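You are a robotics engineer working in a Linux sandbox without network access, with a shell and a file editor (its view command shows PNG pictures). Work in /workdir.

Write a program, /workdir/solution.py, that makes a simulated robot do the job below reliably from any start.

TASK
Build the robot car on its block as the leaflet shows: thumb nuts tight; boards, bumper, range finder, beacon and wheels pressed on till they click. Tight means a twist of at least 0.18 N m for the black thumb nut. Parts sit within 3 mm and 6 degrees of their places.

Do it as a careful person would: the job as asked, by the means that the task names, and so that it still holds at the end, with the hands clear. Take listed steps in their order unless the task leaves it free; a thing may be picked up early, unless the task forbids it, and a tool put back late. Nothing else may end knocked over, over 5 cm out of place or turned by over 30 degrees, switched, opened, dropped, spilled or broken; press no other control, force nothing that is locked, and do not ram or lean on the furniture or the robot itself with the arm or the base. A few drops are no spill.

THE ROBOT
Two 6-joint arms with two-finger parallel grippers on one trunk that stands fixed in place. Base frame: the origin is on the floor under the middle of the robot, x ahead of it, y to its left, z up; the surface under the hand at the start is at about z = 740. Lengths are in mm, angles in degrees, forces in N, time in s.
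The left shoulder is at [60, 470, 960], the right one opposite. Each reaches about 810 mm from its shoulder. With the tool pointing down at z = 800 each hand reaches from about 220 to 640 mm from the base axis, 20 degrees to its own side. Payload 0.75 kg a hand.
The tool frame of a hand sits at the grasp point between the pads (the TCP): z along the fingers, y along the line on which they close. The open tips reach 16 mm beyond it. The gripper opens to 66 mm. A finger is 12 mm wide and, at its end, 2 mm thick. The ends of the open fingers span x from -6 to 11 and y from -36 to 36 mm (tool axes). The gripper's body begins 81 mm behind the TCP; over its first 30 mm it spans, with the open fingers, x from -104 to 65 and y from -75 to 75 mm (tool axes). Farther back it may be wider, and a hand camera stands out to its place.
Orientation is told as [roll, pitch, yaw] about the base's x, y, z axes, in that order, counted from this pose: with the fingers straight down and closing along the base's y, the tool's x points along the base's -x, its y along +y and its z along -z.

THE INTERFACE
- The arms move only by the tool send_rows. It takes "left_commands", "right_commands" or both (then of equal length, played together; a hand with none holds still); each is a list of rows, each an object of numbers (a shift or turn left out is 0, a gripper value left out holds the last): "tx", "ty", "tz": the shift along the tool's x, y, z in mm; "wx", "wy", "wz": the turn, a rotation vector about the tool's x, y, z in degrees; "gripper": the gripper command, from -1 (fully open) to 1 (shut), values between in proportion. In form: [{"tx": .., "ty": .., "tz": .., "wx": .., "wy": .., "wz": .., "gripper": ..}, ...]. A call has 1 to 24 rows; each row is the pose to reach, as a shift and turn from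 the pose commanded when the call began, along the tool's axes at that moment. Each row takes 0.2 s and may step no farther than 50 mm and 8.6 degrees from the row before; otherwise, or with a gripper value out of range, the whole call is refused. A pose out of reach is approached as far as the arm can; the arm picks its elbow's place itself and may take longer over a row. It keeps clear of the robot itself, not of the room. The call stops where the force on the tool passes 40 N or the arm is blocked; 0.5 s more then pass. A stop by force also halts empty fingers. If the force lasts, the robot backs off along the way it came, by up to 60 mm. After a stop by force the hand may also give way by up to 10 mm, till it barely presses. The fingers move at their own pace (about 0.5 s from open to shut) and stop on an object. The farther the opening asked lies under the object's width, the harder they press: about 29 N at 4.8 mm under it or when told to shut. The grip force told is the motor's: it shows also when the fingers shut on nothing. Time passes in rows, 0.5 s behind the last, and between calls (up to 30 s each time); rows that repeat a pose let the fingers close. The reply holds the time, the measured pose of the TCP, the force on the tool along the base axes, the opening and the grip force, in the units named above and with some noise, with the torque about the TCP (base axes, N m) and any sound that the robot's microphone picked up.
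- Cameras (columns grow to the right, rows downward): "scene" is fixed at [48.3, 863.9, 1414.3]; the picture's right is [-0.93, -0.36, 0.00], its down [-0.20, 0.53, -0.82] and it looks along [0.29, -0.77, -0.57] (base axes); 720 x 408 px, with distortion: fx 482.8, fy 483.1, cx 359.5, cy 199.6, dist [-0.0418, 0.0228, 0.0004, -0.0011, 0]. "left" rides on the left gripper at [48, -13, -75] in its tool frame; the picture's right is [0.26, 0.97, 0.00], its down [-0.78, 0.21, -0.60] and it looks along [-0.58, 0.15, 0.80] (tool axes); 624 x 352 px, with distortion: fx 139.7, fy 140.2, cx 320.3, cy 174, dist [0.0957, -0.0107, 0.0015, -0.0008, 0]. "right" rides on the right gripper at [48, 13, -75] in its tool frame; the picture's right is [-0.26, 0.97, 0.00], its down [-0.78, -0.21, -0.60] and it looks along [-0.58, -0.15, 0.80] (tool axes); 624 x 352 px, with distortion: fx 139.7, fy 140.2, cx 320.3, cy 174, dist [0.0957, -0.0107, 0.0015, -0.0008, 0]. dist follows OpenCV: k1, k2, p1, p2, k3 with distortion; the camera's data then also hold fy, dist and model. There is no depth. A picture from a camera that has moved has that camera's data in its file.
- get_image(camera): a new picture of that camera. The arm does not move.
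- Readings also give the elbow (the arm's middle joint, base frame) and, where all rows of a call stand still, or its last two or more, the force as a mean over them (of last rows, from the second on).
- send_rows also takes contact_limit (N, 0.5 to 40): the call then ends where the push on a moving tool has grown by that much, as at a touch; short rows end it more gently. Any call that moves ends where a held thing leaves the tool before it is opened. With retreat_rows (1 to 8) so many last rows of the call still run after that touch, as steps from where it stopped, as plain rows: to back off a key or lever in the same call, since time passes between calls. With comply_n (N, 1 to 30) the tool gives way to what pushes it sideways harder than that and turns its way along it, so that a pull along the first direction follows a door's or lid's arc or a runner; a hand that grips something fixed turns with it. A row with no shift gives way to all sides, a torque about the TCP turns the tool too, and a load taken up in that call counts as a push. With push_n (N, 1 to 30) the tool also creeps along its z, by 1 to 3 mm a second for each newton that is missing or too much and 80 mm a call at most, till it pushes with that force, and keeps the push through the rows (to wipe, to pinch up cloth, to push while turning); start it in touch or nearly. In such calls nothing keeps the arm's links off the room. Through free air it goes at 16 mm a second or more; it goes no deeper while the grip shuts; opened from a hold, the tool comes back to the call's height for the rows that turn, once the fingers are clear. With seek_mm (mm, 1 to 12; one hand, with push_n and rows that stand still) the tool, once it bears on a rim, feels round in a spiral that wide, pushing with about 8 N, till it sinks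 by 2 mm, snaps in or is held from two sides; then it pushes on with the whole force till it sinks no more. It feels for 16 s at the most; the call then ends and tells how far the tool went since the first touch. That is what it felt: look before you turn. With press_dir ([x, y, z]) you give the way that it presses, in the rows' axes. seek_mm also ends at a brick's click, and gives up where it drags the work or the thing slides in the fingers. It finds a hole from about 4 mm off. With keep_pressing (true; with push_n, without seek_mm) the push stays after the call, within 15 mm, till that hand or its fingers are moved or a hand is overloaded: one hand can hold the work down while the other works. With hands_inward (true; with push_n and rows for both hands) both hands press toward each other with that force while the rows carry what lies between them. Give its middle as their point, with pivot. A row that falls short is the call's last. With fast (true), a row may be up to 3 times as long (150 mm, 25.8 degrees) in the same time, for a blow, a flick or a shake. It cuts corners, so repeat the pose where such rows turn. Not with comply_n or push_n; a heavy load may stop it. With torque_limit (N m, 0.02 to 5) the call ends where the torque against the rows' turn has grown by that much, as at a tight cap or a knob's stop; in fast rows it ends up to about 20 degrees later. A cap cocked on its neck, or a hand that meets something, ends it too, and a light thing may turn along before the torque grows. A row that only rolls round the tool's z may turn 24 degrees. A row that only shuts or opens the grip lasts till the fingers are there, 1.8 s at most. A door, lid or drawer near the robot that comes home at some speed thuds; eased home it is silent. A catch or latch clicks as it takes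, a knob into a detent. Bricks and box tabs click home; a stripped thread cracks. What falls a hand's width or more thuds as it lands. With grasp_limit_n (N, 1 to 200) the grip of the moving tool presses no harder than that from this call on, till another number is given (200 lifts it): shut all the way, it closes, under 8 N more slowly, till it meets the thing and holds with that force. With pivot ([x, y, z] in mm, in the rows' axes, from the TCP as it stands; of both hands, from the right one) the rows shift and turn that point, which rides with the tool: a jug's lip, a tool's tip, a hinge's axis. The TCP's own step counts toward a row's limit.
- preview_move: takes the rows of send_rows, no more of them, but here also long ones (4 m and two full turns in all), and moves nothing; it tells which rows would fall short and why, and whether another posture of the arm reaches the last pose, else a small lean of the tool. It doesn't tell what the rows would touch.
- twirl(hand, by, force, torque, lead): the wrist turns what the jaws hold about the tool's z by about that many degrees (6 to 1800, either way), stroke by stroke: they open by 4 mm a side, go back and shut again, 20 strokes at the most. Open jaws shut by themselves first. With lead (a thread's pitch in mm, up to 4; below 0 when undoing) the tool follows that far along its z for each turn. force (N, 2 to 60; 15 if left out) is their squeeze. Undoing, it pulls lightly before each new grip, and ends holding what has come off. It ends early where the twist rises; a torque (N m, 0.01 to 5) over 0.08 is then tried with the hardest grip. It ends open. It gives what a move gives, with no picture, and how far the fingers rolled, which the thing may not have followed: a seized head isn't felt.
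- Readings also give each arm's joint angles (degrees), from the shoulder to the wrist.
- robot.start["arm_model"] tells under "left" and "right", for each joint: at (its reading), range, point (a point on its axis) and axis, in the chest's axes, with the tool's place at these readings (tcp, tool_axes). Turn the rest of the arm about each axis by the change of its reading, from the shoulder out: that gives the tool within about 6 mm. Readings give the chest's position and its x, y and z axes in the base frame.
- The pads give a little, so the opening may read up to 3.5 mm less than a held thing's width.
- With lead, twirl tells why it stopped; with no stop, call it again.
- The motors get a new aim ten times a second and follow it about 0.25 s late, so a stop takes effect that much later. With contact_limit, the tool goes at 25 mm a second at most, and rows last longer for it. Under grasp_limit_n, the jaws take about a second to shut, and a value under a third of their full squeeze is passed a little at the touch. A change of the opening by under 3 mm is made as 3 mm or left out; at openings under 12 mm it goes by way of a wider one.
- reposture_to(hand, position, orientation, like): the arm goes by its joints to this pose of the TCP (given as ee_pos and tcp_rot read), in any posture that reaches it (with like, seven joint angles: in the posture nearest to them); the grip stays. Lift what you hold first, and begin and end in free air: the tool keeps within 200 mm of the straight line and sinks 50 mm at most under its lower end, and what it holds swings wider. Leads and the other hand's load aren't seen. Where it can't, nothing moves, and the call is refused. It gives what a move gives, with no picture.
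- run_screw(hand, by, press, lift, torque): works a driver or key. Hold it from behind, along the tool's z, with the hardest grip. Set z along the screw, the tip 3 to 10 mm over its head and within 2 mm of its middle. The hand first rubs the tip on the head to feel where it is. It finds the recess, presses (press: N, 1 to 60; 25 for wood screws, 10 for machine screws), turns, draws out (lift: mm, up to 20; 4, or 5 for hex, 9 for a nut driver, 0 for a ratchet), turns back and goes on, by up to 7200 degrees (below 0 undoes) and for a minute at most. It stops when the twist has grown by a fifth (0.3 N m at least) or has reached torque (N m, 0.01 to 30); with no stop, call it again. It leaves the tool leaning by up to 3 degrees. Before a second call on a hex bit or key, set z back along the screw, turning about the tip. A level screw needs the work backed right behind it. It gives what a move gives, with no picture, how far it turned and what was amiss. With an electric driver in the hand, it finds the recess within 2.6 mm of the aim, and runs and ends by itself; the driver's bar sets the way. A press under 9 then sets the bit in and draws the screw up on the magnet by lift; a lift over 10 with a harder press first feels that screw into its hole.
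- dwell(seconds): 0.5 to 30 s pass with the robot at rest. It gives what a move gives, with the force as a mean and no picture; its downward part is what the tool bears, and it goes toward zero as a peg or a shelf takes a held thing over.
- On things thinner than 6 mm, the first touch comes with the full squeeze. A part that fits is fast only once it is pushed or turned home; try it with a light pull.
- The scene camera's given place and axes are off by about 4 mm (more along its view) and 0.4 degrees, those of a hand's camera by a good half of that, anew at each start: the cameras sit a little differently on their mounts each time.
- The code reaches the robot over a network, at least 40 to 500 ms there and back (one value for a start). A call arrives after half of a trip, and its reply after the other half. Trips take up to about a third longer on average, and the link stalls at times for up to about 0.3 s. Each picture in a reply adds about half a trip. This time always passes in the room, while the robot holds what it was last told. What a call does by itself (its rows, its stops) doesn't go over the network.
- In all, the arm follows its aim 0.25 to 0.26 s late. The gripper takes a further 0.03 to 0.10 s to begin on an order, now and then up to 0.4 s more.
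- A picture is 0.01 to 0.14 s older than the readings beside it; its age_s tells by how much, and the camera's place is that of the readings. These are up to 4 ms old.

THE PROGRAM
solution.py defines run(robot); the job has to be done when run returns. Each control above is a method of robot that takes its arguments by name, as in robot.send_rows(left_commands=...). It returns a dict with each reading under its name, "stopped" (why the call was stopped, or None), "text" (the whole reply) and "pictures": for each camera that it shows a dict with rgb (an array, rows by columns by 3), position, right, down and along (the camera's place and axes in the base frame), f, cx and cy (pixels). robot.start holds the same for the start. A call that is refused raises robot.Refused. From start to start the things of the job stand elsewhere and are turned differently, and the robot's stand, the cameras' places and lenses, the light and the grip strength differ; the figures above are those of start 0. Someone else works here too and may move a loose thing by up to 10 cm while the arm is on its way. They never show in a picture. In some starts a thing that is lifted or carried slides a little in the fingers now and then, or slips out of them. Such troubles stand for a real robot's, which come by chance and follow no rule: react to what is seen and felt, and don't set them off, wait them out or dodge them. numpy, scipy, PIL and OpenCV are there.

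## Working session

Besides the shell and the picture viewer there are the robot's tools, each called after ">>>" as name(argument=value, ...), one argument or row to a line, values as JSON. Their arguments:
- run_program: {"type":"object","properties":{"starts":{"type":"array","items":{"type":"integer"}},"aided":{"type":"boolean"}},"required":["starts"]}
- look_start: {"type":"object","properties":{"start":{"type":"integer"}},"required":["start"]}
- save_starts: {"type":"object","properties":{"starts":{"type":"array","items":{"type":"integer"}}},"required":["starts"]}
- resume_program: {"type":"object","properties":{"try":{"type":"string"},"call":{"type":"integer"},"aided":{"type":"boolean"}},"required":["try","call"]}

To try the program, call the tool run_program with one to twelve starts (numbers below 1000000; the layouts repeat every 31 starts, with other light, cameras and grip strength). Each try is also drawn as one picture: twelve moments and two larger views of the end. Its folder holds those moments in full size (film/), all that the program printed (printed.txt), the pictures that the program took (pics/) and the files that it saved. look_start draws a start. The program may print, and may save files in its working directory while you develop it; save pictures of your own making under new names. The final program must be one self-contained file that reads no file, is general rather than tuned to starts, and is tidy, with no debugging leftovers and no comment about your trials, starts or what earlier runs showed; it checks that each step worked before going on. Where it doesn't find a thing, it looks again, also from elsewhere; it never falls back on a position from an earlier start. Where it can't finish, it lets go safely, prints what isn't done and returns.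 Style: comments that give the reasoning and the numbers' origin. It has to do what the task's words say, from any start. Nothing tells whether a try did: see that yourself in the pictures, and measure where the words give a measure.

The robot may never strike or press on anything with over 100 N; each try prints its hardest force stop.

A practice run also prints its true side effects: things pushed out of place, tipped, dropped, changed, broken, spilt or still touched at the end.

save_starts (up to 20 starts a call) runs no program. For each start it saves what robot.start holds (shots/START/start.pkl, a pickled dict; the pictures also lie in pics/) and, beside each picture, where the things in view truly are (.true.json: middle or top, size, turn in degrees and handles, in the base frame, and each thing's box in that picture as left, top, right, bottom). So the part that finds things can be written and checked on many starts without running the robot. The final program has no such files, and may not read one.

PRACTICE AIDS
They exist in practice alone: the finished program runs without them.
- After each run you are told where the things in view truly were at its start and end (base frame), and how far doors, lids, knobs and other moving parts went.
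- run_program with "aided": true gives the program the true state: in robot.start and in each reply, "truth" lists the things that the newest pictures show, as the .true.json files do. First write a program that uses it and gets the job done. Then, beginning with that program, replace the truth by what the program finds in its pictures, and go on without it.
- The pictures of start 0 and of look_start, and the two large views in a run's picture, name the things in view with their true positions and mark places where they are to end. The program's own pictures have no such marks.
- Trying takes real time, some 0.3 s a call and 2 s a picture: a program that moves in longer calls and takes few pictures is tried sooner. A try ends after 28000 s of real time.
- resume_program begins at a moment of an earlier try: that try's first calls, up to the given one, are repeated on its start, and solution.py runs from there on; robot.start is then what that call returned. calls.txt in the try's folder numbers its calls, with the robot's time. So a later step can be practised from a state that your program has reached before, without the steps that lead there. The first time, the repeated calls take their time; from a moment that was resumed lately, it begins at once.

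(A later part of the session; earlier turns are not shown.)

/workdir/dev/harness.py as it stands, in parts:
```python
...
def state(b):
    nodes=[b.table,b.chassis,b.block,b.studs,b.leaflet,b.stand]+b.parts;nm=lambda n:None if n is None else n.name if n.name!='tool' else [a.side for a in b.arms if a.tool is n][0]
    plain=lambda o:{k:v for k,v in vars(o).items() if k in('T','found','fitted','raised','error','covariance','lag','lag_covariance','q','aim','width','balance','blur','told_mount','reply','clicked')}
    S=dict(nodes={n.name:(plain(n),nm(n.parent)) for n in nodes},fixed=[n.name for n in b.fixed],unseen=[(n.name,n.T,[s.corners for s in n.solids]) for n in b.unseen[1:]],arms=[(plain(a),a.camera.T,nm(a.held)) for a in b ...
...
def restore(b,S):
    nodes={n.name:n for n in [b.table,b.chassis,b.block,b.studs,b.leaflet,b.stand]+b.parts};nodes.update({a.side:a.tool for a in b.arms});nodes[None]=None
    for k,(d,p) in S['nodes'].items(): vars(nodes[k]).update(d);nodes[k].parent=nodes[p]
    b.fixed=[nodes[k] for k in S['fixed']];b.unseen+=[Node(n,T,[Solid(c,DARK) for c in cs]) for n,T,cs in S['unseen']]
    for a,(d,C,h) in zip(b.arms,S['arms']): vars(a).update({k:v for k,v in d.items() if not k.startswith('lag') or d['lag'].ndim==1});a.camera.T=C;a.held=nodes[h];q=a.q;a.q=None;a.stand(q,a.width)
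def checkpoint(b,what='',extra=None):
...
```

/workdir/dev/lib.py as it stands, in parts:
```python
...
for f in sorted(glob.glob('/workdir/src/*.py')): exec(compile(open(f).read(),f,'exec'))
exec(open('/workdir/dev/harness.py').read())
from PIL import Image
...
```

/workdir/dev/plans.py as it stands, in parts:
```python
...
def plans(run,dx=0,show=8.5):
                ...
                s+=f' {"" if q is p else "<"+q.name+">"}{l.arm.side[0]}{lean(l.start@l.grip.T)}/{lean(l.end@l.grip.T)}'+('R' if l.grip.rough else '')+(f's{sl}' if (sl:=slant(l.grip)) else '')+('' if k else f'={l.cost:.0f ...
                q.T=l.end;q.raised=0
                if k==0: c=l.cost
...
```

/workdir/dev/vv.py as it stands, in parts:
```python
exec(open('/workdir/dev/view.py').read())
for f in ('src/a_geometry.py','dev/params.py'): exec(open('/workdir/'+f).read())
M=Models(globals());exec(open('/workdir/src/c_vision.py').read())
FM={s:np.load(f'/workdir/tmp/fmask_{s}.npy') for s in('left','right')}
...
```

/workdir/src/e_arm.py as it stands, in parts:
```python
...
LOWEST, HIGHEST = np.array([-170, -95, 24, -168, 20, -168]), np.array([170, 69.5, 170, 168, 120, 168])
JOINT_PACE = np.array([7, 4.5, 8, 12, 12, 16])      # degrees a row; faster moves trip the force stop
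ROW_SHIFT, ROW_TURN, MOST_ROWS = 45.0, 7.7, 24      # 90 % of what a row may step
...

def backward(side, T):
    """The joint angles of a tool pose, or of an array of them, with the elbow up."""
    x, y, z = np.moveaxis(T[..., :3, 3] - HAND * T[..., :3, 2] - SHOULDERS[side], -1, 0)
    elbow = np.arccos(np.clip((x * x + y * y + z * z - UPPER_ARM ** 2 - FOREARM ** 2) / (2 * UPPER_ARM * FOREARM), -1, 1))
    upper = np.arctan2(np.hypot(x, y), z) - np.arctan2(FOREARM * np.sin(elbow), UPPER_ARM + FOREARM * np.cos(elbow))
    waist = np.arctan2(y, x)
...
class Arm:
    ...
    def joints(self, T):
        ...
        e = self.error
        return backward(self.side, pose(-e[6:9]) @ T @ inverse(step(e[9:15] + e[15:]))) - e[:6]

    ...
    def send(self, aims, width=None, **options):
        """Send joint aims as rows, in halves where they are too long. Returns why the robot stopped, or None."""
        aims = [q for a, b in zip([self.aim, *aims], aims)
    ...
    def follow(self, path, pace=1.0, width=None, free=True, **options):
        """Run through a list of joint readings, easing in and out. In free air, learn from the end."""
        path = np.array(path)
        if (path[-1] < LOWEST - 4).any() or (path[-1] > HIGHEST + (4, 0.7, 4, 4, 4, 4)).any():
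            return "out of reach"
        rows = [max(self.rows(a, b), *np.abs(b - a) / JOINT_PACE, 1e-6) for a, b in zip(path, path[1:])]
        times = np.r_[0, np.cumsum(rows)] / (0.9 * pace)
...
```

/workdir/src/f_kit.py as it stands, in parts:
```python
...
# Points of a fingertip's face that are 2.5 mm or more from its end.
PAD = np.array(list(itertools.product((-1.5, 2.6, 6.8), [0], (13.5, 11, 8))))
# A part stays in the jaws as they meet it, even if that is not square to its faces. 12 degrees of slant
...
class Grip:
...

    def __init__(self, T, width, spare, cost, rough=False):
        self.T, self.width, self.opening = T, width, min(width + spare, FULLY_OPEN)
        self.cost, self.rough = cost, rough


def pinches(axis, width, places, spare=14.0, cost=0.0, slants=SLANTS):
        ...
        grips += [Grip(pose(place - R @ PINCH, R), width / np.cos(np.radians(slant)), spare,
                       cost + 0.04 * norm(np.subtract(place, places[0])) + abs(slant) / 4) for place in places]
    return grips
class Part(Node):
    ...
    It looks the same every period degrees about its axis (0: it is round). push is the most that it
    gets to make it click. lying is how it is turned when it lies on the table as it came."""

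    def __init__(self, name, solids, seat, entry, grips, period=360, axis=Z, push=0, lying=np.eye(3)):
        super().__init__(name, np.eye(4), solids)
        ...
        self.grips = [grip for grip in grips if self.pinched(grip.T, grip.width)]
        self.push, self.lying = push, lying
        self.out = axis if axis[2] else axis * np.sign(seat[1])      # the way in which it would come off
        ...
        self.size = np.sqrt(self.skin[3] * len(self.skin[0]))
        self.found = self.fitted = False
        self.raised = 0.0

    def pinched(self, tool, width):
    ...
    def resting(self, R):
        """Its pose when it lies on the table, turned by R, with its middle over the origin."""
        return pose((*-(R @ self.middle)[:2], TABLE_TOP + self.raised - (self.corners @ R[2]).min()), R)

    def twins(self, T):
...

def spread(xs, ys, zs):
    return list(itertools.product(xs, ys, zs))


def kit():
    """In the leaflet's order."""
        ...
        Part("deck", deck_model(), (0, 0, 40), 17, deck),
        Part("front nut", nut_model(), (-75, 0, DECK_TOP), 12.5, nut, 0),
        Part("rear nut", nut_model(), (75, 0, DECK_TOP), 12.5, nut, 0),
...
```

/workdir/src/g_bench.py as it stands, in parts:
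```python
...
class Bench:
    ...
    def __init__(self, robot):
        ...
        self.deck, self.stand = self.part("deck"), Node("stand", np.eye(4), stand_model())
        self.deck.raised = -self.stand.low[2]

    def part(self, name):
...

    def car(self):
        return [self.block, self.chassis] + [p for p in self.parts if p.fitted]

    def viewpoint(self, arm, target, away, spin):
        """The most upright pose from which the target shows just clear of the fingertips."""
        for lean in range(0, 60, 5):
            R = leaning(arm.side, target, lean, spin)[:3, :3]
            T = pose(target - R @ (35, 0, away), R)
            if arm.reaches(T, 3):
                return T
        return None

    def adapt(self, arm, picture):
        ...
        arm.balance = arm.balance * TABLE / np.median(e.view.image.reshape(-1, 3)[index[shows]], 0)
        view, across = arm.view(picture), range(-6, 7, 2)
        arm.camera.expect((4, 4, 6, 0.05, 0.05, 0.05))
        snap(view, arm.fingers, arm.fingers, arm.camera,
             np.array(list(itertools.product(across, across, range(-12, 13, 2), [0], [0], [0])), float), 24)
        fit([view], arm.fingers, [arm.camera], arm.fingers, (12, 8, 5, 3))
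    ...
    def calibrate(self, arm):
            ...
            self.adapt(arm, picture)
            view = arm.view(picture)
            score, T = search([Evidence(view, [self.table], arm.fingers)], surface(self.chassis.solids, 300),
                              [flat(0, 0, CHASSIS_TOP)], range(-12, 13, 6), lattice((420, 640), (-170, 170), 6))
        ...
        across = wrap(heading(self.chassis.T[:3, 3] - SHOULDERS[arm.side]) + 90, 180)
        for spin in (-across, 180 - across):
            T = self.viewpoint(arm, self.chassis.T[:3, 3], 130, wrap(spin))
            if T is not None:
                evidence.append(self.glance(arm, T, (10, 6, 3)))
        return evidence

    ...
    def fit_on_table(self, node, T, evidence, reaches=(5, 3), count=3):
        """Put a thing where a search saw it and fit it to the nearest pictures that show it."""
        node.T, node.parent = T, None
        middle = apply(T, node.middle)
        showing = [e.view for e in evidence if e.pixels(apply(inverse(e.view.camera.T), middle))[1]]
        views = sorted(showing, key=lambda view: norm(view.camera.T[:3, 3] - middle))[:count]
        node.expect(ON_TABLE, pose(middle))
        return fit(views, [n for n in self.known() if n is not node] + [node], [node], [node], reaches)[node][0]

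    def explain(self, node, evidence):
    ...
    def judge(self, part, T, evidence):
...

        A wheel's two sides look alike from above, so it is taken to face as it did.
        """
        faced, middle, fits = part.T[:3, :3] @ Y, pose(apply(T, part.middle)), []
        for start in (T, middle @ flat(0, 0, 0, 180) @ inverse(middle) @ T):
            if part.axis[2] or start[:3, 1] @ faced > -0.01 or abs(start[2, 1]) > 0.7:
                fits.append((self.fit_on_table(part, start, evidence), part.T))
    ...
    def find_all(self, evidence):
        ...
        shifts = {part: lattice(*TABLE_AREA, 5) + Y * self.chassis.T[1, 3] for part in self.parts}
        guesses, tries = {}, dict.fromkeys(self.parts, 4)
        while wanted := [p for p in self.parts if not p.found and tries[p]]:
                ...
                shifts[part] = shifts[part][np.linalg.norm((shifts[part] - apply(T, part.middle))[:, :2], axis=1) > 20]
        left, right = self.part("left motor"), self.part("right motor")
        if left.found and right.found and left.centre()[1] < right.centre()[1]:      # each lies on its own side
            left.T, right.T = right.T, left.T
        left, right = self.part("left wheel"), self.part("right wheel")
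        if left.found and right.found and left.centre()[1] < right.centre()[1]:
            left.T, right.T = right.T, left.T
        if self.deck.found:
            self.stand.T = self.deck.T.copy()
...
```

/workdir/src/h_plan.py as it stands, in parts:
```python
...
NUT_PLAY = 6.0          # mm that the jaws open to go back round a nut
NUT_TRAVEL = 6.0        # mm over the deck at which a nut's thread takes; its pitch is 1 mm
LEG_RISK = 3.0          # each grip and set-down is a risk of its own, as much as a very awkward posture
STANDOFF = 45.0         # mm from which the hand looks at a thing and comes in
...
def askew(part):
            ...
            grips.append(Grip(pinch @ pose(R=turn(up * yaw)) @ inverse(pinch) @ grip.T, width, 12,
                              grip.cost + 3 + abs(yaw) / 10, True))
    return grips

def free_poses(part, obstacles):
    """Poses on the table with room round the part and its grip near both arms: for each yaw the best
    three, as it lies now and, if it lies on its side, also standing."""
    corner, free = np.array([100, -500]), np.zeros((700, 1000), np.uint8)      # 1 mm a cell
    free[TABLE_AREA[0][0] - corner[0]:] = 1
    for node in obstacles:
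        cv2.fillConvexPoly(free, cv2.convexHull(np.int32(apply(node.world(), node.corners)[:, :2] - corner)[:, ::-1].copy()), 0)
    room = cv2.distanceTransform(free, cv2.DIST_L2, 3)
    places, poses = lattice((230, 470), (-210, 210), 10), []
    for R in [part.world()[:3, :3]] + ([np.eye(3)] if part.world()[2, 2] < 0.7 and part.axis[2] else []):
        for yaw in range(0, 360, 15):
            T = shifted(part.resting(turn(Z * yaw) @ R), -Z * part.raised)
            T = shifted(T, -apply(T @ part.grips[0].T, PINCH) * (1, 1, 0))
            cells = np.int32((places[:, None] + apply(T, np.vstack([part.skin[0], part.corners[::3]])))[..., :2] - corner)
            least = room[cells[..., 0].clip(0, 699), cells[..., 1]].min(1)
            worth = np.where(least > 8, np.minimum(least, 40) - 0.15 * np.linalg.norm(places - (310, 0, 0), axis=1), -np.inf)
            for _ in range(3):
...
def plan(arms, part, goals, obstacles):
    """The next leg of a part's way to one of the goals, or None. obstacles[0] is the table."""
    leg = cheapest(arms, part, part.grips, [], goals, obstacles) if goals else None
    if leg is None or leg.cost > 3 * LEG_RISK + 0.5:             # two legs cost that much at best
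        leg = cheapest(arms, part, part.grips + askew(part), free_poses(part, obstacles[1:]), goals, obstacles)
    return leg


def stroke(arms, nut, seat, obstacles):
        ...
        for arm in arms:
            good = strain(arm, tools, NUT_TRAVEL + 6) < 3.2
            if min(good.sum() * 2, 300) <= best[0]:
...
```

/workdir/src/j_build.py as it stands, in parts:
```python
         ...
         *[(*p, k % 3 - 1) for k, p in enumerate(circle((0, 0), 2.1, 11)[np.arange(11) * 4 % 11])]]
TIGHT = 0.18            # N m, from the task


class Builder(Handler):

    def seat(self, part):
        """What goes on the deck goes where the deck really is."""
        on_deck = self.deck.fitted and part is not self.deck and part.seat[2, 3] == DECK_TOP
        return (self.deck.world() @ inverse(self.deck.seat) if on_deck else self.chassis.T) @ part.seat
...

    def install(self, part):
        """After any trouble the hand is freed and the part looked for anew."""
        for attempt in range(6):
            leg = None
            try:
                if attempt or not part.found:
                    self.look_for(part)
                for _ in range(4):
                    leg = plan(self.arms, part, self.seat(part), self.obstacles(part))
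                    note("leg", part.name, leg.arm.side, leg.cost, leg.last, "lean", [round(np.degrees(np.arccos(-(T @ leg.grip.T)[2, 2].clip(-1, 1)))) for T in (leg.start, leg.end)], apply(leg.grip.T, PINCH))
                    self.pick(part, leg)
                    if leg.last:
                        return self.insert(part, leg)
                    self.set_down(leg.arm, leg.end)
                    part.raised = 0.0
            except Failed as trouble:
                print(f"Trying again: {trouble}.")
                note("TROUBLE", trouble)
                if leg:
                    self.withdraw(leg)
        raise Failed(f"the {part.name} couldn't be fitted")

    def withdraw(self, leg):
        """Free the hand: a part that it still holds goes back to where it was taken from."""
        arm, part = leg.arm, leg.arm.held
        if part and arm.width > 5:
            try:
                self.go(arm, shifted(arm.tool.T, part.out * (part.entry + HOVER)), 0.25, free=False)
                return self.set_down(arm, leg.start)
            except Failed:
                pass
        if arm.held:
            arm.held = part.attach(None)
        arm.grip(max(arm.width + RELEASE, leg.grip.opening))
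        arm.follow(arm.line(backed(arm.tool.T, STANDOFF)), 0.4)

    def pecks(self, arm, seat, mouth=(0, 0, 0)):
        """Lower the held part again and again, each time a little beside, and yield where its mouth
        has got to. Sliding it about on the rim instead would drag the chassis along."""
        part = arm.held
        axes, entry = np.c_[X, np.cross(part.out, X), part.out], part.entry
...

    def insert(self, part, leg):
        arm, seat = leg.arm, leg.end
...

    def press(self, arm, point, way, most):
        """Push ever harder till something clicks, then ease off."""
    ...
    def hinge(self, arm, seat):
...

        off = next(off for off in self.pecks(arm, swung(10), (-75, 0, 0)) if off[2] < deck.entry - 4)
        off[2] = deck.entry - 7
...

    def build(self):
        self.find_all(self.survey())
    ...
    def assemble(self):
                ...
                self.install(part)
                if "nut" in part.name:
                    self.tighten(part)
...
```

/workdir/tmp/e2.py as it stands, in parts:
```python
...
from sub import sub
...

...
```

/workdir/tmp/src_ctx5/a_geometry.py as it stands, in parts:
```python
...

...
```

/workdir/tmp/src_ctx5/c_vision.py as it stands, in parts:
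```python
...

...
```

```bash
cd /workdir && cp -r src tmp/src_ctx7a && cat > tmp/e1.py <<'E'
exec(open('dev/sub.py').read())
# ---- arm
f='src/e_arm.py'
sub(f,'''def backward(side, T):
    """The joint angles of a tool pose, or of an array of them, with the elbow up."""
    x, y, z = np.moveaxis(T[..., :3, 3] - HAND * T[..., :3, 2] - SHOULDERS[side], -1, 0)
    elbow = np.arccos(np.clip((x * x + y * y + z * z - UPPER_ARM ** 2 - FOREARM ** 2) / (2 * UPPER_ARM * FOREARM), -1, 1))
''','''def backward(side, T, straightest=BEND):
    """The joint angles of a tool pose, or of an array of them, with the elbow up. If the elbow would
    have to be straighter than this, the tool falls short."""
    x, y, z = np.moveaxis(T[..., :3, 3] - HAND * T[..., :3, 2] - SHOULDERS[side], -1, 0)
    cosine = (x * x + y * y + z * z - UPPER_ARM ** 2 - FOREARM ** 2) / (2 * UPPER_ARM * FOREARM)
    elbow = np.arccos(np.clip(cosine, -1, np.cos(np.radians(straightest - BEND))))
''')
sub(f,'''JOINT_PACE =''','''LIMITS = LOWEST - 4, HIGHEST + (4, 0.7, 4, 4, 4, 4)      # for corrections and retreats, which aren't planned
JOINT_PACE =''')
sub(f,'''inverse(step(e[9:15] + e[15:]))) - e[:6]''','''inverse(step(e[9:15] + e[15:])), LIMITS[0][2] + e[2]) - e[:6]''')
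sub(f,'''        path = np.array(path)
        if (path[-1] < LOWEST - 4).any() or (path[-1] > HIGHEST + (4, 0.7, 4, 4, 4, 4)).any():
            return "out of reach"
''','''        path = np.vstack([path[0], np.clip(path[1:], *LIMITS)])
''')
# ---- vision
f='src/c_vision.py'
sub(f,'''def snap(view, nodes, wanted, node, steps, reach):
    """Try the node at each of these six-steps from where it is and move it to the best one."""''','''def snap(view, nodes, wanted, node, steps, reach, odds=1.0):
    """Try the node at each of these six-steps from where it is and move it to the best one."""''')
sub(f,'''    total = np.pad(edges.score, ((0, 0), (0, 1)))[some, index].mean(1)
    node.T = node.T @ step(steps[total.argmax()])
    return float(total.max())
''','''    total = np.pad(edges.score, ((0, 0), (0, 1)))[some, index].mean(1) * odds
    node.T = node.T @ step(steps[total.argmax()])


def rather(view, nodes, node, other):
    """Compare pixel by pixel, for details too small to have edges: above 0 if the picture is more
    like the node as it is, below 0 if it is more like the node at the other pose."""
    left, top, right, bottom = window = view.window([node], 8)
    drawn = []
    for node.T in (other, node.T):
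        drawn.append(soften(draw(view, nodes, window)[0], 2, view.blur).sum(2))
    seen, mean, change = view.image[top:bottom, left:right].sum(2), (drawn[0] + drawn[1]) / 2, drawn[1] - drawn[0]
    light = cv2.GaussianBlur(seen, (0, 0), 4) / cv2.GaussianBlur(mean, (0, 0), 4)
    return float(((seen / light - mean) * change).sum())
''')
sub(f,'''    if not edges.count:
        return 0.0
    some''','''    if not edges.count:
        return
    some''')
sub('src/a_geometry.py','''def heading(''','''def grid(*ranges):
    """All combinations of these values, as rows."""
    return np.array(list(itertools.product(*ranges)), float)


def evenly(most, pitch):
    return np.arange(-most, most + 0.01, pitch)


def heading(''')
sub('src/d_search.py','''    return np.array(list(itertools.product(np.arange(xs[0], xs[1] + 0.1, pitch),
                                           np.arange(ys[0], ys[1] + 0.1, pitch), [0.0])))''','''    return grid(np.arange(xs[0], xs[1] + 0.1, pitch), np.arange(ys[0], ys[1] + 0.1, pitch), [0])''')
# ---- kit
f='src/f_kit.py'
sub(f,'''PAD = np.array(list(itertools.product((-1.5, 2.6, 6.8), [0], (13.5, 11, 8))))''','''PAD = grid((-1.5, 2.6, 6.8), [0], (13.5, 11, 8))''')
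sub(f,'''    def __init__(self, T, width, spare, cost, rough=False):
        self.T, self.width, self.opening = T, width, min(width + spare, FULLY_OPEN)
        self.cost, self.rough = cost, rough
''','''    def __init__(self, T, width, spare, cost, slant=0, rough=False):
        self.T, self.width, self.opening = T, width, min(width + spare, FULLY_OPEN)
        self.cost, self.slant, self.rough = cost, abs(slant), rough
''')
sub(f,'''+ abs(slant) / 4) for place in places]''','''+ abs(slant) / 4, slant) for place in places]''')
sub(f,'''        self.found = self.fitted = False
        self.raised = 0.0
''','''        self.found = self.fitted = False
        self.grip, self.votes = None, 0.0      # how it is held; how sure it is which way round it lies
''')
sub(f,'''TABLE_TOP + self.raised - (self.corners @ R[2]).min()), R)
''','''TABLE_TOP - (self.corners @ R[2]).min()), R)

    def raised(self):
        """How high it is over the table."""
        return apply(self.world(), self.corners)[:, 2].min() - TABLE_TOP
''')
sub(f,'''def spread(xs, ys, zs):
    return list(itertools.product(xs, ys, zs))


''','')
s=open(f).read().replace('spread(','grid(');open(f,'w').write(s)
# ---- plan
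f='src/h_plan.py'
sub(f,'''grip.cost + 3 + abs(yaw) / 10, True))''','''grip.cost + 3 + abs(yaw) / 10, rough=True))''')
sub(f,'''def free_poses(part, obstacles):
    """Poses on the table with room round the part and its grip near both arms: for each yaw the best
    three, as it lies now and, if it lies on its side, also standing."""''','''def free_poses(part, rests, obstacles):
    """Poses on the table with room round the part and its grip near both arms: for each of these
    rests and each yaw the best three."""''')
sub(f,'''    for R in [part.world()[:3, :3]] + ([np.eye(3)] if part.world()[2, 2] < 0.7 and part.axis[2] else []):
        for yaw in range(0, 360, 15):
            T = shifted(part.resting(turn(Z * yaw) @ R), -Z * part.raised)
''','''    for R in rests:
        for yaw in range(0, 360, 15):
            T = part.resting(turn(Z * yaw) @ R)
''')
sub(f,'''    if leg is None or leg.cost > 3 * LEG_RISK + 0.5:             # two legs cost that much at best
        leg = cheapest(arms, part, part.grips + askew(part), free_poses(part, obstacles[1:]), goals, obstacles)
    return leg
''','''    if leg is not None and leg.cost < 3 * LEG_RISK + 0.5:        # two legs cost that much at best
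        return leg
    # It is set down as it lies now, or upright; only if that doesn't do, on any face.
    rests = part.rests()
    now = max((T[:3, :3] for R in rests for T in part.twins(pose(R=R))), key=lambda R: R[2] @ part.world()[2, :3])
    for choice in ([now] + [np.eye(3)] * int(now[2, 2] < 0.7 and part.axis[2]), [now] + rests):
        if leg := cheapest(arms, part, part.grips + askew(part), free_poses(part, choice, obstacles[1:]), goals, obstacles):
            break
    return leg
''')
# ---- bench
f='src/g_bench.py'
sub(f,'''        self.deck.raised = -self.stand.low[2]
''','''        self.breadboard = self.part("breadboard")
''')
sub(f,'''        view, across = arm.view(picture), range(-6, 7, 2)
''','''        view = arm.view(picture)
''')
sub(f,'''        snap(view, arm.fingers, arm.fingers, arm.camera,
             np.array(list(itertools.product(across, across, range(-12, 13, 2), [0], [0], [0])), float), 24)''','''        snap(view, arm.fingers, arm.fingers, arm.camera, grid(evenly(6, 2), evenly(6, 2), evenly(12, 2), [0], [0], [0]), 24)''')
sub(f,'''        node.T, node.parent = T, None
        middle = apply(T, node.middle)
        showing = [e.view for e in evidence if e.pixels(apply(inverse(e.view.camera.T), middle))[1]]
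        views = sorted(showing, key=lambda view: norm(view.camera.T[:3, 3] - middle))[:count]
        node.expect(ON_TABLE, pose(middle))
        return fit(views, [n for n in self.known() if n is not node] + [node], [node], [node], reaches)[node][0]
''','''        node.T, node.parent = T, None
        node.expect(ON_TABLE, pose(node.centre()))
        return fit(showing(node, evidence)[:count], self.with_last(node), [node], [node], reaches)[node][0]
''')
sub(f,'''    def car(self):''','''    def with_last(self, node):
        """What is known, with this last: where it touches something, the edge then counts as its own."""
        return [other for other in self.known() if other is not node] + [node]

    def car(self):''')
sub('src/d_search.py','''def oddness(''','''def showing(node, evidence):
    """The views that show a thing's middle, the nearest first."""
    views = [e.view for e in evidence if e.pixels(apply(inverse(e.view.camera.T), node.centre()))[1]]
    return sorted(views, key=lambda view: norm(view.camera.T[:3, 3] - node.centre()))


def oddness(''')
sub(f,'''        A wheel's two sides look alike from above, so it is taken to face as it did.
''','''        A wheel or the breadboard looks alike both ways from afar, so it is taken to face as it did.
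''')
sub(f,'''            if part.axis[2] or start[:3, 1] @ faced > -0.01 or abs(start[2, 1]) > 0.7:''','''            if (part.axis[2] and part is not self.breadboard) or start[:3, 1] @ faced > -0.01 or abs(start[2, 1]) > 0.7:''')
sub(f,'''        guesses, tries =''','''        shifts[self.deck] -= Z * self.stand.low[2]
        guesses, tries =''')
sub(f,'''        left, right = self.part("left motor"), self.part("right motor")
        if left.found and right.found and left.centre()[1] < right.centre()[1]:      # each lies on its own side
            left.T, right.T = right.T, left.T
        left, right = self.part("left wheel"), self.part("right wheel")
        if left.found and right.found and left.centre()[1] < right.centre()[1]:
            left.T, right.T = right.T, left.T
''','''        for kind in ("motor", "wheel"):                       # of a pair, each lies on its own side
            left, right = self.part("left " + kind), self.part("right " + kind)
            if left.found and right.found and left.centre()[1] < right.centre()[1]:
                left.T, right.T = right.T, left.T
''')
E
python tmp/e1.py; cat dev/sub.py
```

```text
def sub(f,a,b,n=1):
    f='/workdir/'+f;s=open(f).read();assert a in s,(f,a);open(f,'w').write(s.replace(a,b,n))
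```

```bash
cd /workdir && cat > tmp/e1.py <<'E'
exec(open('dev/sub.py').read())
sub('src/d_search.py','''def search(''','''def relief(nodes):
    """How high things rise over the table, as a map with cells of 1 mm."""
    heights = np.zeros(MAP_SIZE, np.uint8)
    for corners in sorted((apply(n.world(), s.corners) for n in nodes for s in n.solids), key=lambda c: c[:, 2].max()):
        outline = cv2.convexHull(np.stack(on_map(corners)[::-1], 1))
        cv2.fillConvexPoly(heights, outline, int(np.clip(corners[:, 2].max() - TABLE_TOP, 0, 255)))
    return heights


def on_map(points):
    return tuple(np.int32(points[..., k] - MAP_CORNER[k]).clip(0, MAP_SIZE[k] - 1) for k in (0, 1))


def search(''')
sub('src/d_search.py','''FARTHEST =''','''MAP_CORNER, MAP_SIZE = (100, -700), (850, 1400)      # the table and a little more
FARTHEST =''')
f='src/h_plan.py'
sub(f,'''    corner, free = np.array([100, -500]), np.zeros((700, 1000), np.uint8)      # 1 mm a cell
    free[TABLE_AREA[0][0] - corner[0]:] = 1
    for node in obstacles:
        cv2.fillConvexPoly(free, cv2.convexHull(np.int32(apply(node.world(), node.corners)[:, :2] - corner)[:, ::-1].copy()), 0)
''','''    free = np.uint8(relief(obstacles) == 0)
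    free[:TABLE_AREA[0][0] - MAP_CORNER[0]] = 0
''')
sub(f,'''            cells = np.int32((places[:, None] + apply(T, np.vstack([part.skin[0], part.corners[::3]])))[..., :2] - corner)
            least = room[cells[..., 0].clip(0, 699), cells[..., 1]].min(1)
''','''            least = room[on_map(places[:, None] + apply(T, np.vstack([part.skin[0], part.corners[::3]])))].min(1)
''')
sub(f,'free_poses(part, choice, obstacles[1:])','free_poses(part, choice, obstacles)')
sub(f,''', or None. obstacles[0] is the table."""''',''', or None."""''')
sub(f,'''NUT_TRAVEL = 6.0        # mm over the deck at which a nut's thread takes; its pitch is 1 mm
''','')
sub(f,'NUT_TRAVEL + 6','nut.thread + 6')
f='src/f_kit.py'
sub(f,'''    gets to make it click. lying is how it is turned when it lies on the table as it came."""

    def __init__(self, name, solids, seat, entry, grips, period=360, axis=Z, push=0, lying=np.eye(3)):''','''    gets to make it click, and thread how far it is screwed down, at 1 mm a turn. lying is how it is
    turned when it lies on the table as it came."""

    def __init__(self, name, solids, seat, entry, grips, period=360, axis=Z, push=0, thread=0, lying=np.eye(3)):''')
sub(f,'self.push, self.lying = push, lying','self.push, self.thread, self.lying = push, thread, lying')
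sub(f,'12.5, nut, 0)','12.5, nut, 0, thread=6)',2)
f='src/g_bench.py'
sub(f,'''    def viewpoint(self, arm, target, away, spin):
        """The most upright pose from which the target shows just clear of the fingertips."""
        for lean in range(0, 60, 5):
            R = leaning(arm.side, target, lean, spin)[:3, :3]
            T = pose(target - R @ (35, 0, away), R)
            if arm.reaches(T, 3):
                return T
        return None
''','''    def viewpoints(self, arm, target, away, spins, least_lean=0):
        """For each spin the most upright pose, if any, from which the target shows just clear of the fingertips."""
        for spin in spins:
            for lean in range(least_lean, 60, 5):
                R = leaning(arm.side, target, lean, spin)[:3, :3]
                T = pose(target - R @ (35, 0, away), R)
                if arm.reaches(T, 3) and clearance(self.known(), apply(T, hand_points(FULLY_OPEN)[0])) > 12:
                    yield T
                    break
''')
sub(f,'''        for spin in (-across, 180 - across):
            T = self.viewpoint(arm, self.chassis.T[:3, 3], 130, wrap(spin))
            if T is not None:
                evidence.append(self.glance(arm, T, (10, 6, 3)))
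        return evidence''','''        return evidence + [self.glance(arm, T, (10, 6, 3))
                           for T in self.viewpoints(arm, self.chassis.T[:3, 3], 130, (-across, 180 - across))]''')
E
python tmp/e1.py
cat > src/i_move.py <<'E'


# ----------------------------------------------------------------------------------------------
# Handling: taking a part up, carrying it and letting it go.
# ----------------------------------------------------------------------------------------------

ROOM = 20.0             # mm kept from everything on a long move; the joints trail by up to half of it
MOVED = 125.0           # mm round its place in which a part is looked for first: it may be moved by 100
# Six-steps in the tool's axes: how a part sits off in the jaws as a rule (it can pivot about y), and how
# it may have slid along the pads or been wrenched round.
IN_GRIP = np.array([0.7, 0.4, 0.5, 0.5, 2, 0.7])
SLIDES = grid(evenly(9, 1.5), [0], evenly(9, 1.5) + 3, [0], evenly(15, 3), [0])
WRENCHES = grid([0], [0], evenly(1.5, 1.5), evenly(9, 1.5), evenly(3, 3), evenly(9, 1.5))
# Six-steps in the room's axes: how a part may have come to lie on a rim.
SHIFTS = grid(evenly(6, 1.5), evenly(6, 1.5), evenly(7.5, 1.5) + 1.5, [0], [0], [0])
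TILTS = grid([0], [0], evenly(3, 1.5), evenly(12, 4), evenly(12, 4), evenly(15, 3))


def clearly_better(agreement, than):
    return agreement > 1.3 * than + 0.05


class Handler(Bench):

    def obstacles(self, but=None):
        return [node for node in self.known() + self.unseen if node is not but]

    def use(self, arm):
        """Make room for this arm."""
        for other in self.arms:
            if other is not arm and norm(other.tool.T[:3, 3] - station(other.side, *PARKED)[:3, 3]) > 60:
                self.travel(other, station(other.side, *PARKED))

    def travel(self, arm, goal, width=None):
        """Go to a pose by the lowest arc that keeps clear; the shoulder lifts it in the middle."""
        points = hand_points(max(arm.width, width or 0))[0][::2]
        if arm.held:
            points = np.vstack([points, apply(arm.held.T, np.vstack([arm.held.corners, arm.held.skin[0]]))])
        obstacles, t = self.obstacles(arm.held), np.linspace(0, 1, 25)
        best = (-np.inf, None)
        for lift in (0, 2, 4, 7, 10, 14, 20, 28):
            wait = min(lift / 30, 0.2)
            path = arm.q + np.outer(np.clip((t - wait) / (1 - 2 * wait), 0, 1), arm.joints(goal) - arm.q)
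            path[:, 1] -= lift * np.minimum(1, np.minimum(t, 1 - t) / 0.3)
            swept = np.array([apply(arm.true_pose(q), points) for q in path])
            room = np.array([min(clearance(obstacles, p, 0.0, ROOM), arm.over_platform(q, points) + 8)
                             for p, q in zip(swept, path)])
            near_ends = [room[k] - 2 + 0.15 * np.linalg.norm(swept[:, 0] - swept[k, 0], axis=1) for k in (0, -1)]
            best = max(best, ((room - np.minimum(ROOM, np.minimum(*near_ends))).min(), path), key=lambda b: b[0])
            if best[0] >= 0:
                break
        note("travel", arm.side, best[0], arm.tool.T[:3, 3].round(), goal[:3, 3].round()) if best[0] < 0 else None
        self.check(arm, arm.follow(best[1], width=width))

    def check(self, arm, stopped):
        if arm.held and arm.width < 5:
            raise Failed(f"the {arm.held.name} fell out of the jaws")
        if stopped:
            raise Failed(f"the {arm.side} arm was stopped ({stopped})")

    def go(self, arm, goal, pace=0.4, free=True):
        self.check(arm, arm.follow(arm.line(goal), pace, free=free))

    # Looking.

    def scene(self, arm, part):
        return self.with_last(part) + arm.fingers

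    def inspect(self, arm, part, reaches=(6, 3), view=None):
        """Fit the tool and this part to a picture. Returns how well the part agrees."""
        view = view or arm.view()
        wanted = [node for node in self.car() + [self.studs] if node is not part] + [part]
        before, was = arm.tool.T, part.T  # dev
        agreement = arm.sight(view, self.scene(arm, part), [part], wanted, reaches)
        debug(self, arm, view, self.scene(arm, part), part, agreement, before, was)
        return agreement[part][0]

    def jostle(self, part, views, nodes):
        """Fit a part that may lie askew on something, near where it is taken to be."""
        for view, steps in itertools.product(views[:1], (SHIFTS, TILTS)):
            snap(view, nodes, [part], part, steps @ adjoint(inverse(part.world()) @ pose(part.centre())).T, 20)
        part.expect((2, 2, 2, 4, 4, 4), pose(part.centre()))
        return fit(views, nodes, [part], [part], (6, 4, 3))[part][0]

    def around(self, place, radius):
        cells = lattice((-radius, radius), (-radius, radius), 4)
        return cells[np.linalg.norm(cells, axis=1) <= radius] + (*place[:2], 0)

    def still_there(self, arm, part, view):
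        """Whether no other place near by suits the part clearly better than the one remembered."""
        evidence = [Evidence(view, self.with_last(part)[:-1], arm.fingers)]
        remembered, places = part.T, self.around(part.centre(), MOVED) + Z * part.raised()
        stayed = self.fit_on_table(part, remembered, evidence, (12, 6, 3))
        there = part.T
        score, T = self.guess(part, evidence, places, remembered[:3, :3])
        moved, part.T = (0, there) if T is None else self.judge(part, T, evidence)
        shift, angle = part.off(there)
        note("there?", part.name, stayed, "else", score, moved, shift, angle)
        part.T = there
        return stayed > AGREES / 2 and (moved < max(AGREES, 1.25 * stayed) or (shift < 4 and angle < 10))

    def look_for(self, part):
        """Look from above round the place where a part was last, then over the whole table."""
        part.attach(None)
        part.found, part.votes, evidence, last = False, 0.0, [], part.T
        tops = cv2.dilate(relief([node for node in self.known() if node is not self.leaflet]), np.ones((9, 9)))
        place = part.centre() * (1, 1, 0) + Z * (TABLE_TOP + tops[on_map(part.centre())])
        near = [(arm, T) for arm in sorted(self.arms, key=lambda a: norm(SHOULDERS[a.side] - place))
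                for T in self.viewpoints(arm, place, 190, (-110, 0, 110))]
        everywhere = [(arm, station(arm.side, *s)) for arm in self.arms for s in SURVEY]
        for stops, cells in ((near[:3], self.around(place, 1.5 * MOVED)),
                             (everywhere, lattice(*TABLE_AREA, 5) + Y * self.chassis.T[1, 3])):
            for arm, T in stops:
                self.use(arm)
                self.travel(arm, T, FULLY_OPEN)
                evidence.append(self.glance(arm))
            places = np.unique(np.vstack([cells, cells + Z * tops[on_map(cells)][:, None]]), axis=0)
            agreement, part.T = max(self.candidates(part, last, evidence, places), key=lambda c: c[0])
            if agreement > AGREES:
                part.found = True
                return
        part.T = last
        raise Failed(f"the {part.name} can't be found")

    def candidates(self, part, last, evidence, places):
        """Poses at which a lost part may be, with how well they agree. The less likely ones count less:
        that it has fallen over, or lies askew."""
        guesses = [(last, 1.0)]
        for k, R in enumerate(part.rests()):
            left = places
            for _ in range(3):
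                T = self.guess(part, evidence, left, R)[1]
                if T is not None:
                    guesses.append((T, 0.85 if k else 1.0))
                    left = left[np.linalg.norm((left - apply(T, part.middle))[:, :2], axis=1) > 20]
        for T, likely in guesses:
            part.T = last
            agreement, part.T = self.judge(part, T, evidence)
            note("seek", part.name, likely, agreement, part.centre().round(), part.raised()) if agreement > 0.12 else None
            yield agreement * likely, part.T
            agreement = self.jostle(part, showing(part, evidence)[:3], self.with_last(part))
            note("seek askew", agreement, part.centre().round(), part.raised()) if agreement > 0.2 else None
            yield agreement * likely * 0.7 * (part.raised() > -3), part.T

    def watch(self, arm, share=1.0):
        """See how the held part sits in the jaws. One picture hardly tells how far it has gone along the
        camera's view, so a slide is rather taken to go the way of its weight."""
        part, pinch = arm.held, arm.tool.T @ pose(PINCH)
        if part.grip.rough:
            return
        view, nodes, was = arm.view(), self.scene(arm, part), part.T
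        play = IN_GRIP + (0, 0, 0, part.grip.slant / 3, 0, 0)
        part.expect(play, pinch)
        still, moved = fit([view], nodes, [part], [part], (5, 3))[part][0], []
        for steps, looser in ((SLIDES, (1.5, 1, 2, 1, 3, 1)), (WRENCHES, (1, 1, 1, 4, 1, 3))):
            part.T, shifts = was, steps[:, :3] @ pinch[:3, :3].T
            odds = 1 - 0.025 * np.linalg.norm(shifts[:, :2], axis=1) - 0.005 * np.abs(shifts[:, 2])
            snap(view, nodes, [part], part, steps @ adjoint(inverse(part.world()) @ pinch).T, 28, odds)
            part.expect(play * looser, pinch)
            moved.append((fit([view], nodes, [part], [part], (8, 5, 3))[part][0], part.T))
        agreement, part.T = max(moved, key=lambda m: m[0])
        if clearly_better(agreement, still):
            note("SLID", part.name, still, np.array([m[0] for m in moved]), step_of(inverse(pose(PINCH)) @ part.T @ inverse(was) @ pose(PINCH)), arm.width)
        else:
            part.T = was
        part.expect(play * share, pinch)
        if self.inspect(arm, part, (5, 3), view) < AGREES / 2:
            raise Failed(f"the {part.name} doesn't show where it should be in the jaws")

    # Gripping and letting go.

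    def approach(self, leg):
        """Bring the hand over the part and look. Returns whether it lies the way round that was planned for."""
        arm, part = leg.arm, leg.part
        part.T = leg.start
        self.use(arm)
        self.travel(arm, backed(part.T @ leg.grip.T, STANDOFF), leg.grip.opening)
        view = arm.view()
        if not self.still_there(arm, part, view):
            raise Failed(f"the {part.name} isn't where it was")
        part.expect(ON_TABLE, pose(part.centre()))
        self.inspect(arm, part, view=view)
        if part is self.breadboard:           # only its nubs tell its ends apart
            part.votes += rather(view, self.scene(arm, part), part, part.T @ flat(0, 0, 0, 180))
            note("FLIP" if part.votes < 0 else "votes", part.votes / 1e4)
            if part.votes < 0:
                part.T, part.votes = part.T @ flat(0, 0, 0, 180), -part.votes
                return False
        return True

    def pick(self, arm, part, grip):
        self.go(arm, backed(part.T @ grip.T, 16))
        part.expect((1.5, 1.5, 0.3, 0.2, 0.2, 2), pose(part.centre()))
        if self.inspect(arm, part) < AGREES / 2:
            raise Failed(f"the {part.name} isn't where it was")
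        arm.settle(backed(part.T @ grip.T, 16), (1, 1, 3), PINCH, 3)
        arm.settle(part.T @ grip.T, (1.2, 1.2, 1.0), PINCH, 4)
        note("gripping", part.name, arm.miss(part.T @ grip.T, PINCH))
        if part is self.deck:                 # the tips go down on it, to get all the height of the guides
            self.go(arm, shifted(part.T @ grip.T, -Z * 3), 0.2, free=False)
        arm.grip(0)
        note("width", arm.width, grip.width)
        if not (7 if grip.rough else grip.width - 5.7) < arm.width < grip.width + 2.3:      # the pads give by 1.7
            raise Failed(f"the jaws didn't get the {part.name}")
        # The jaws have centred it and turned it square to themselves.
        six = step_of(inverse(arm.tool.T) @ part.T @ grip.T) * (1, 0, 1, 0, 1, 0)
        part.T, part.parent, part.grip, arm.held = step(six) @ inverse(grip.T), arm.tool, grip, part
        self.go(arm, shifted(arm.tool.T, Z * LIFT))
        self.watch(arm)

    def holding(self, arm, T):
        """The tool's pose at which the held part has the pose T."""
        return T @ inverse(arm.held.T)

    def has_room(self, arm, T):
        """Whether the hand can put the part there as it really holds it."""
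        tool = self.holding(arm, T)
        room = clearance(self.obstacles(arm.held), apply(tool, hand_points(arm.width)[0]))
        note("room", room, arm.joints(tool)) if room < 0.5 or not arm.reaches(tool) else None
        return arm.reaches(tool, -2.5) and room > -1.5

    def let_go(self, arm, opening, parent=None):
        if arm.held:
            arm.held.attach(parent)
        arm.held = None
        arm.grip(opening)
        arm.follow(arm.line(backed(arm.tool.T, STANDOFF)), 0.4)

    def set_down(self, arm, T):
        part = arm.held
        self.travel(arm, self.holding(arm, shifted(T, Z * LIFT)))
        self.watch(arm)
        self.go(arm, self.holding(arm, shifted(T, -Z * 1.5)), 0.25, free=False)
        self.let_go(arm, max(arm.width + 14, part.grip.opening))
        part.T, part.found = T, not part.grip.rough
        if part.found:
            part.expect(ON_TABLE, pose(part.centre()))
            self.inspect(arm, part, (8, 5, 3))
E
python - <<'E'
s=open('/workdir/src/j_build.py').read()
a=s.index('    def install(self, part):');b=s.index('    def pecks(')
s=s[:a]+'''    def install(self, part):
        """After any trouble the hand is freed and the part looked for anew."""
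        handled, troubles = part, 0
        for _ in range(MOST_LEGS):
            leg, troubles = None, troubles + 0
            try:
                for lost in (handled, part):
                    if not lost.found:
                        self.look_for(lost)
                leg = self.next_leg(part)
                handled = leg.part
                note("leg", handled.name, leg.arm.side, leg.cost, leg.last, "lean", [round(np.degrees(np.arccos(-(T @ leg.grip.T)[2, 2].clip(-1, 1)))) for T in (leg.start, leg.end)], apply(leg.grip.T, PINCH), "slant", leg.grip.slant, "ROUGH" * leg.grip.rough)
                if self.approach(leg):
                    self.pick(leg.arm, leg.part, leg.grip)
                    if leg.last:
                        return self.insert(leg.arm, part, leg.end)
                    self.set_down(leg.arm, leg.end)
            except Failed as trouble:
                print(f"Trouble: {trouble}.")
                note("TROUBLE", trouble)
                if leg:
                    self.withdraw(leg)
                handled.found, troubles = False, troubles + 1
                if troubles == MOST_TROUBLES:
                    break
        raise Failed(f"the {part.name} couldn't be fitted")

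    def withdraw(self, leg):
        """Free the hand: a part that it still holds goes back to where it was taken from."""
        arm, part = leg.arm, leg.arm.held
        if part and arm.width > 5:
            try:
                self.go(arm, shifted(arm.tool.T, part.out * (part.entry + HOVER)), 0.25, free=False)
                return self.set_down(arm, leg.start)
            except Failed as trouble:
                print(f"Trouble: {trouble}.")
                note("TROUBLE in withdrawing", trouble)
        self.let_go(arm, max(arm.width + RELEASE, leg.grip.opening))

'''.replace("leg, troubles = None, troubles + 0","leg = None")+s[b:]
a=s.index('    def insert(');b=s.index('    def press(')
s=s[:a]+'''    def insert(self, arm, part, seat):
        (self.hinge if part is self.deck else self.click_in if part.push else self.lower_in)(arm, seat)
        self.let_go(arm, part.grip.width + RELEASE, self.chassis)
        self.verify(arm, part, shifted(seat, Z * part.thread))

    def lower_in(self, arm, seat):
        """Heights are known to 2.5 mm or so; a part is in once it is 4 mm under the rim."""
        part = arm.held
        for off in self.pecks(arm, seat):
            if off[2] < max(part.entry - 4, part.thread + 3.5):
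                self.go(arm, self.holding(arm, shifted(seat, (*off[:2], part.thread - 3))), 0.2, free=False)
                height = part.world()[2, 3] - seat[2, 3]
                note("lowered", height)
                if height < part.thread + 4:
                    return

    def click_in(self, arm, seat):
        """The guides are too low to tell their rim from the catch for sure, but the click tells.
        The part is pressed where it lands lower than it has so far, and now and then in any case."""
        part, clicks, rim = arm.held, arm.clicks, arm.held.entry + 0.3
        try:
            for count, off in enumerate(self.pecks(arm, seat)):
                if arm.clicks == clicks and (off[2] < rim - 1.3 or count % 4 == 3):
                    self.press(arm, part.centre(), -part.out, part.push)
                    rim = min(rim, off[2] + 0.6)
                    if arm.clicks == clicks:      # the push may have shifted it in the jaws
                        self.watch(arm, 0.4)
                if arm.clicks > clicks:
                    return
        except Failed:
            if arm.clicks == clicks:              # what has clicked must never be pulled at
                raise

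'''+s[b:]
a=s.index('        off = next(off for off in self.pecks(arm, swung(10)');b=s.index('    def build(')
s=s[:a]+'''        def over(x):
            """The height of the hole at x; the deck may tip in the jaws, so this takes a look."""
            self.watch(arm)
            note("hole", x, apply(inverse(seat) @ deck.world(), (x, 0, 0)))
            return apply(inverse(seat) @ deck.world(), (x, 0, 0))[2]

        off = next(off for off in self.pecks(arm, swung(10), (-75, 0, 0))
                   if off[2] < deck.entry - 4 and over(-75) < deck.entry - 3)
        off[2] = deck.entry - 7
        for beside in (0, 0, 1.2, -1.2, 0, 2.4, -2.4, 3.6, -3.6):
            self.go(arm, self.holding(arm, shifted(swung(11, beside), off)), 0.2, free=False)
            self.go(arm, self.holding(arm, shifted(swung(1, beside), off)), 0.1, free=False)
            if over(75) < deck.entry - 2.5:
                return self.go(arm, self.holding(arm, shifted(seat, (*off[:2], -2.5))), 0.2, free=False)
        raise Failed("the deck doesn't go on the rear stud")

    def verify(self, arm, part, seat):
        """A part is in its seat if it has clicked, or shows nowhere near it clearly better."""
        view, released = arm.view(), part.T
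        part.T = inverse(self.chassis.T) @ min(part.twins(seat), key=lambda T: norm(turn_of(inverse(T) @ part.world())))
        part.expect(IN_SEAT, pose(part.centre()))
        seated, T = self.inspect(arm, part, view=view), part.T
        part.T = released
        elsewhere = self.jostle(part, [view], self.scene(arm, part))
        shift, angle = part.off(seat)
        note("placed", part.name, seated, "else", elsewhere, shift, angle)
        if not part.push and clearly_better(elsewhere, max(seated, AGREES)) and (shift > 3 or angle > 5):
            raise Failed(f"the {part.name} is {shift:.0f} mm and {angle:.0f} degrees off its place")
        part.T, part.fitted = T, True

    def tighten(self, nut):
        """Whether a nut has gone down only shows from the side."""
        way = stroke(self.arms, nut, self.seat(nut), self.obstacles(nut))
        if way is None:
            raise Failed(f"no hand has room to turn the {nut.name}")
        arm, grip, yaws = way
        for _ in range(4):
            try:
                self.screw(nut, arm, grip, yaws)
                for T in itertools.islice(self.viewpoints(arm, nut.centre(), 60, (0, 40, -40), 40), 1):
                    self.travel(arm, T)
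                return self.verify(arm, nut, self.seat(nut))
            except Failed as trouble:
                print(f"Trouble: {trouble}.")
                note("TROUBLE", trouble)
                self.let_go(arm, grip.width + 14)
        raise Failed(f"the {nut.name} isn't tight")

    def screw(self, nut, arm, grip, yaws):
        """Run a nut down stroke by stroke, counting its turns, then turn on till the jaws slip, which they
        do at 0.4 N m or so."""
        seat, opening, longest = self.seat(nut), grip.width + NUT_PLAY, yaws[0] - yaws[-1]

        def height():
            return nut.T[2, 3] - DECK_TOP

        def sink(by):
            nut.T = shifted(nut.seat, Z * np.clip(height() - by, 0, nut.thread))

        def tools(span):
            """Aimed 1 mm low, so that the hand never lifts the car by the nut."""
            return np.array([seat @ flat(0, 0, height() - 1, yaw) @ grip.T for yaw in yaws if yaw <= yaws[-1] + span])

        def swing(span, width, pieces=1, **options):
            """Go back with open jaws, then clockwise. Returns the torque read after each piece."""
            path, twists = arm.joints(tools(span)), []
            back = arm.joints(tools(longest))[::-1]
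            back = back[np.abs(back - arm.q).sum(1).argmin():len(path)]
            self.check(arm, arm.follow(np.vstack([arm.q, back[1:], path[0]]), width=opening))
            for piece in np.array_split(path[1:], pieces):
                stopped = arm.follow(np.vstack([arm.q, piece]), width=width, free=False, **options)
                twists.append(np.nan if stopped else arm.reply[arm.side + "_wrist_torque"][2])
            note(span, stopped and stopped[:70], height(), arm.width, np.array(twists), arm.miss(tools(span)[-1], PINCH))
            if arm.width < grip.width - 4:
                raise Failed(f"the jaws missed the {nut.name}")
            return np.array(twists)

        sink(0)
        note("stroke", arm.side, np.degrees(np.arccos(-grip.T[2, 2])), yaws[0], yaws[-1], height())
        self.use(arm)
        self.travel(arm, backed(tools(0)[0], STANDOFF), opening)
        self.sight_car(arm, arm.view())
        arm.settle(tools(0)[0], (1.2, 1.2, 1.5), PINCH, 3)
        count = 0
        while height() > 0.4:
            # In a long stroke the jaws would walk off a tight nut, so the last turns stop at a rising twist.
            span, count = min(longest, max(height() * 360 - 100, 36)), count + 1
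            if np.isnan(swing(span, 0, **({"torque_limit": 0.15} if height() < 2.5 else {}))[0]):
                break
            sink(span / 360)
            if count % (1 + 280 // longest) == 0:
                self.sight_car(arm, arm.view())
        # The torque that is read holds the joints' friction; a stroke with open jaws tells how much.
        # The knurl makes the jaws' hold rise and fall every 30 degrees, so it is read thrice a stroke.
        friction, twists = swing(36, opening, 3), [0, 0]
        while len(twists) < 1100 // min(longest, 36) and sorted(twists)[-2] < 1.5 * TIGHT:
            twists.append(np.nan_to_num(swing(36, 0, 3) - friction).max())
            sink(min(longest, 36) / 360)
        note("twists", np.array(twists))
        arm.follow([arm.aim, arm.q], 0.5, free=False)
        self.let_go(arm, opening)
        if sorted(twists)[-2] < TIGHT:
            raise Failed(f"the {nut.name} didn't get tight")

'''+s[b:]
s=s.replace('''if "nut" in part.name:''','''if part.thread:''')
s=s.replace('''on_deck = self.deck.fitted and part is not self.deck and part.seat[2, 3] == DECK_TOP''','''on_deck = self.deck.fitted and part.seat[2, 3] == DECK_TOP and not part.thread''')
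s=s.replace('''TIGHT = 0.18            # N m, from the task
''','''TIGHT = 0.18            # N m, from the task
IN_SEAT = (0.7, 0.7, 0.3, 0.2, 0.2, 1.5)      # the play that guides and studs leave a part
MOST_LEGS, MOST_TROUBLES = 24, 8              # for one part
''')
open('/workdir/src/j_build.py','w').write(s)
h=open('/workdir/dev/harness.py').read()
h=h.replace("'found','fitted','raised',","'found','fitted','votes',").replace("vars(nodes[k]).update(d);","d.pop('raised',0);vars(nodes[k]).update(d);")
h=h.replace("a.held=nodes[h];","a.held=nodes[h];a.held and setattr(a.held,'grip',a.held.grips[0]);")
open('/workdir/dev/harness.py','w').write(h)
p=open('/workdir/dev/plans.py').read().replace(";q.raised=0","");open('/workdir/dev/plans.py','w').write(p)
E
python dev/plans.py 046_start7
```

```text
046_start7 [509. -52.] 20s: left motor l36/36s6=12 | cell pack l12/12=9 r24/24 | motor clamp l36/36=17 r42/42 | driver board l0/0=9 r6/6 | short spacer l0/0=10 r30/30 | [r0 300] | [r42 40] | breadboard l30/30=9 | battery l0/0=10 r48/48 | range finder r8/8s6=18 l48/42 r6/6
```

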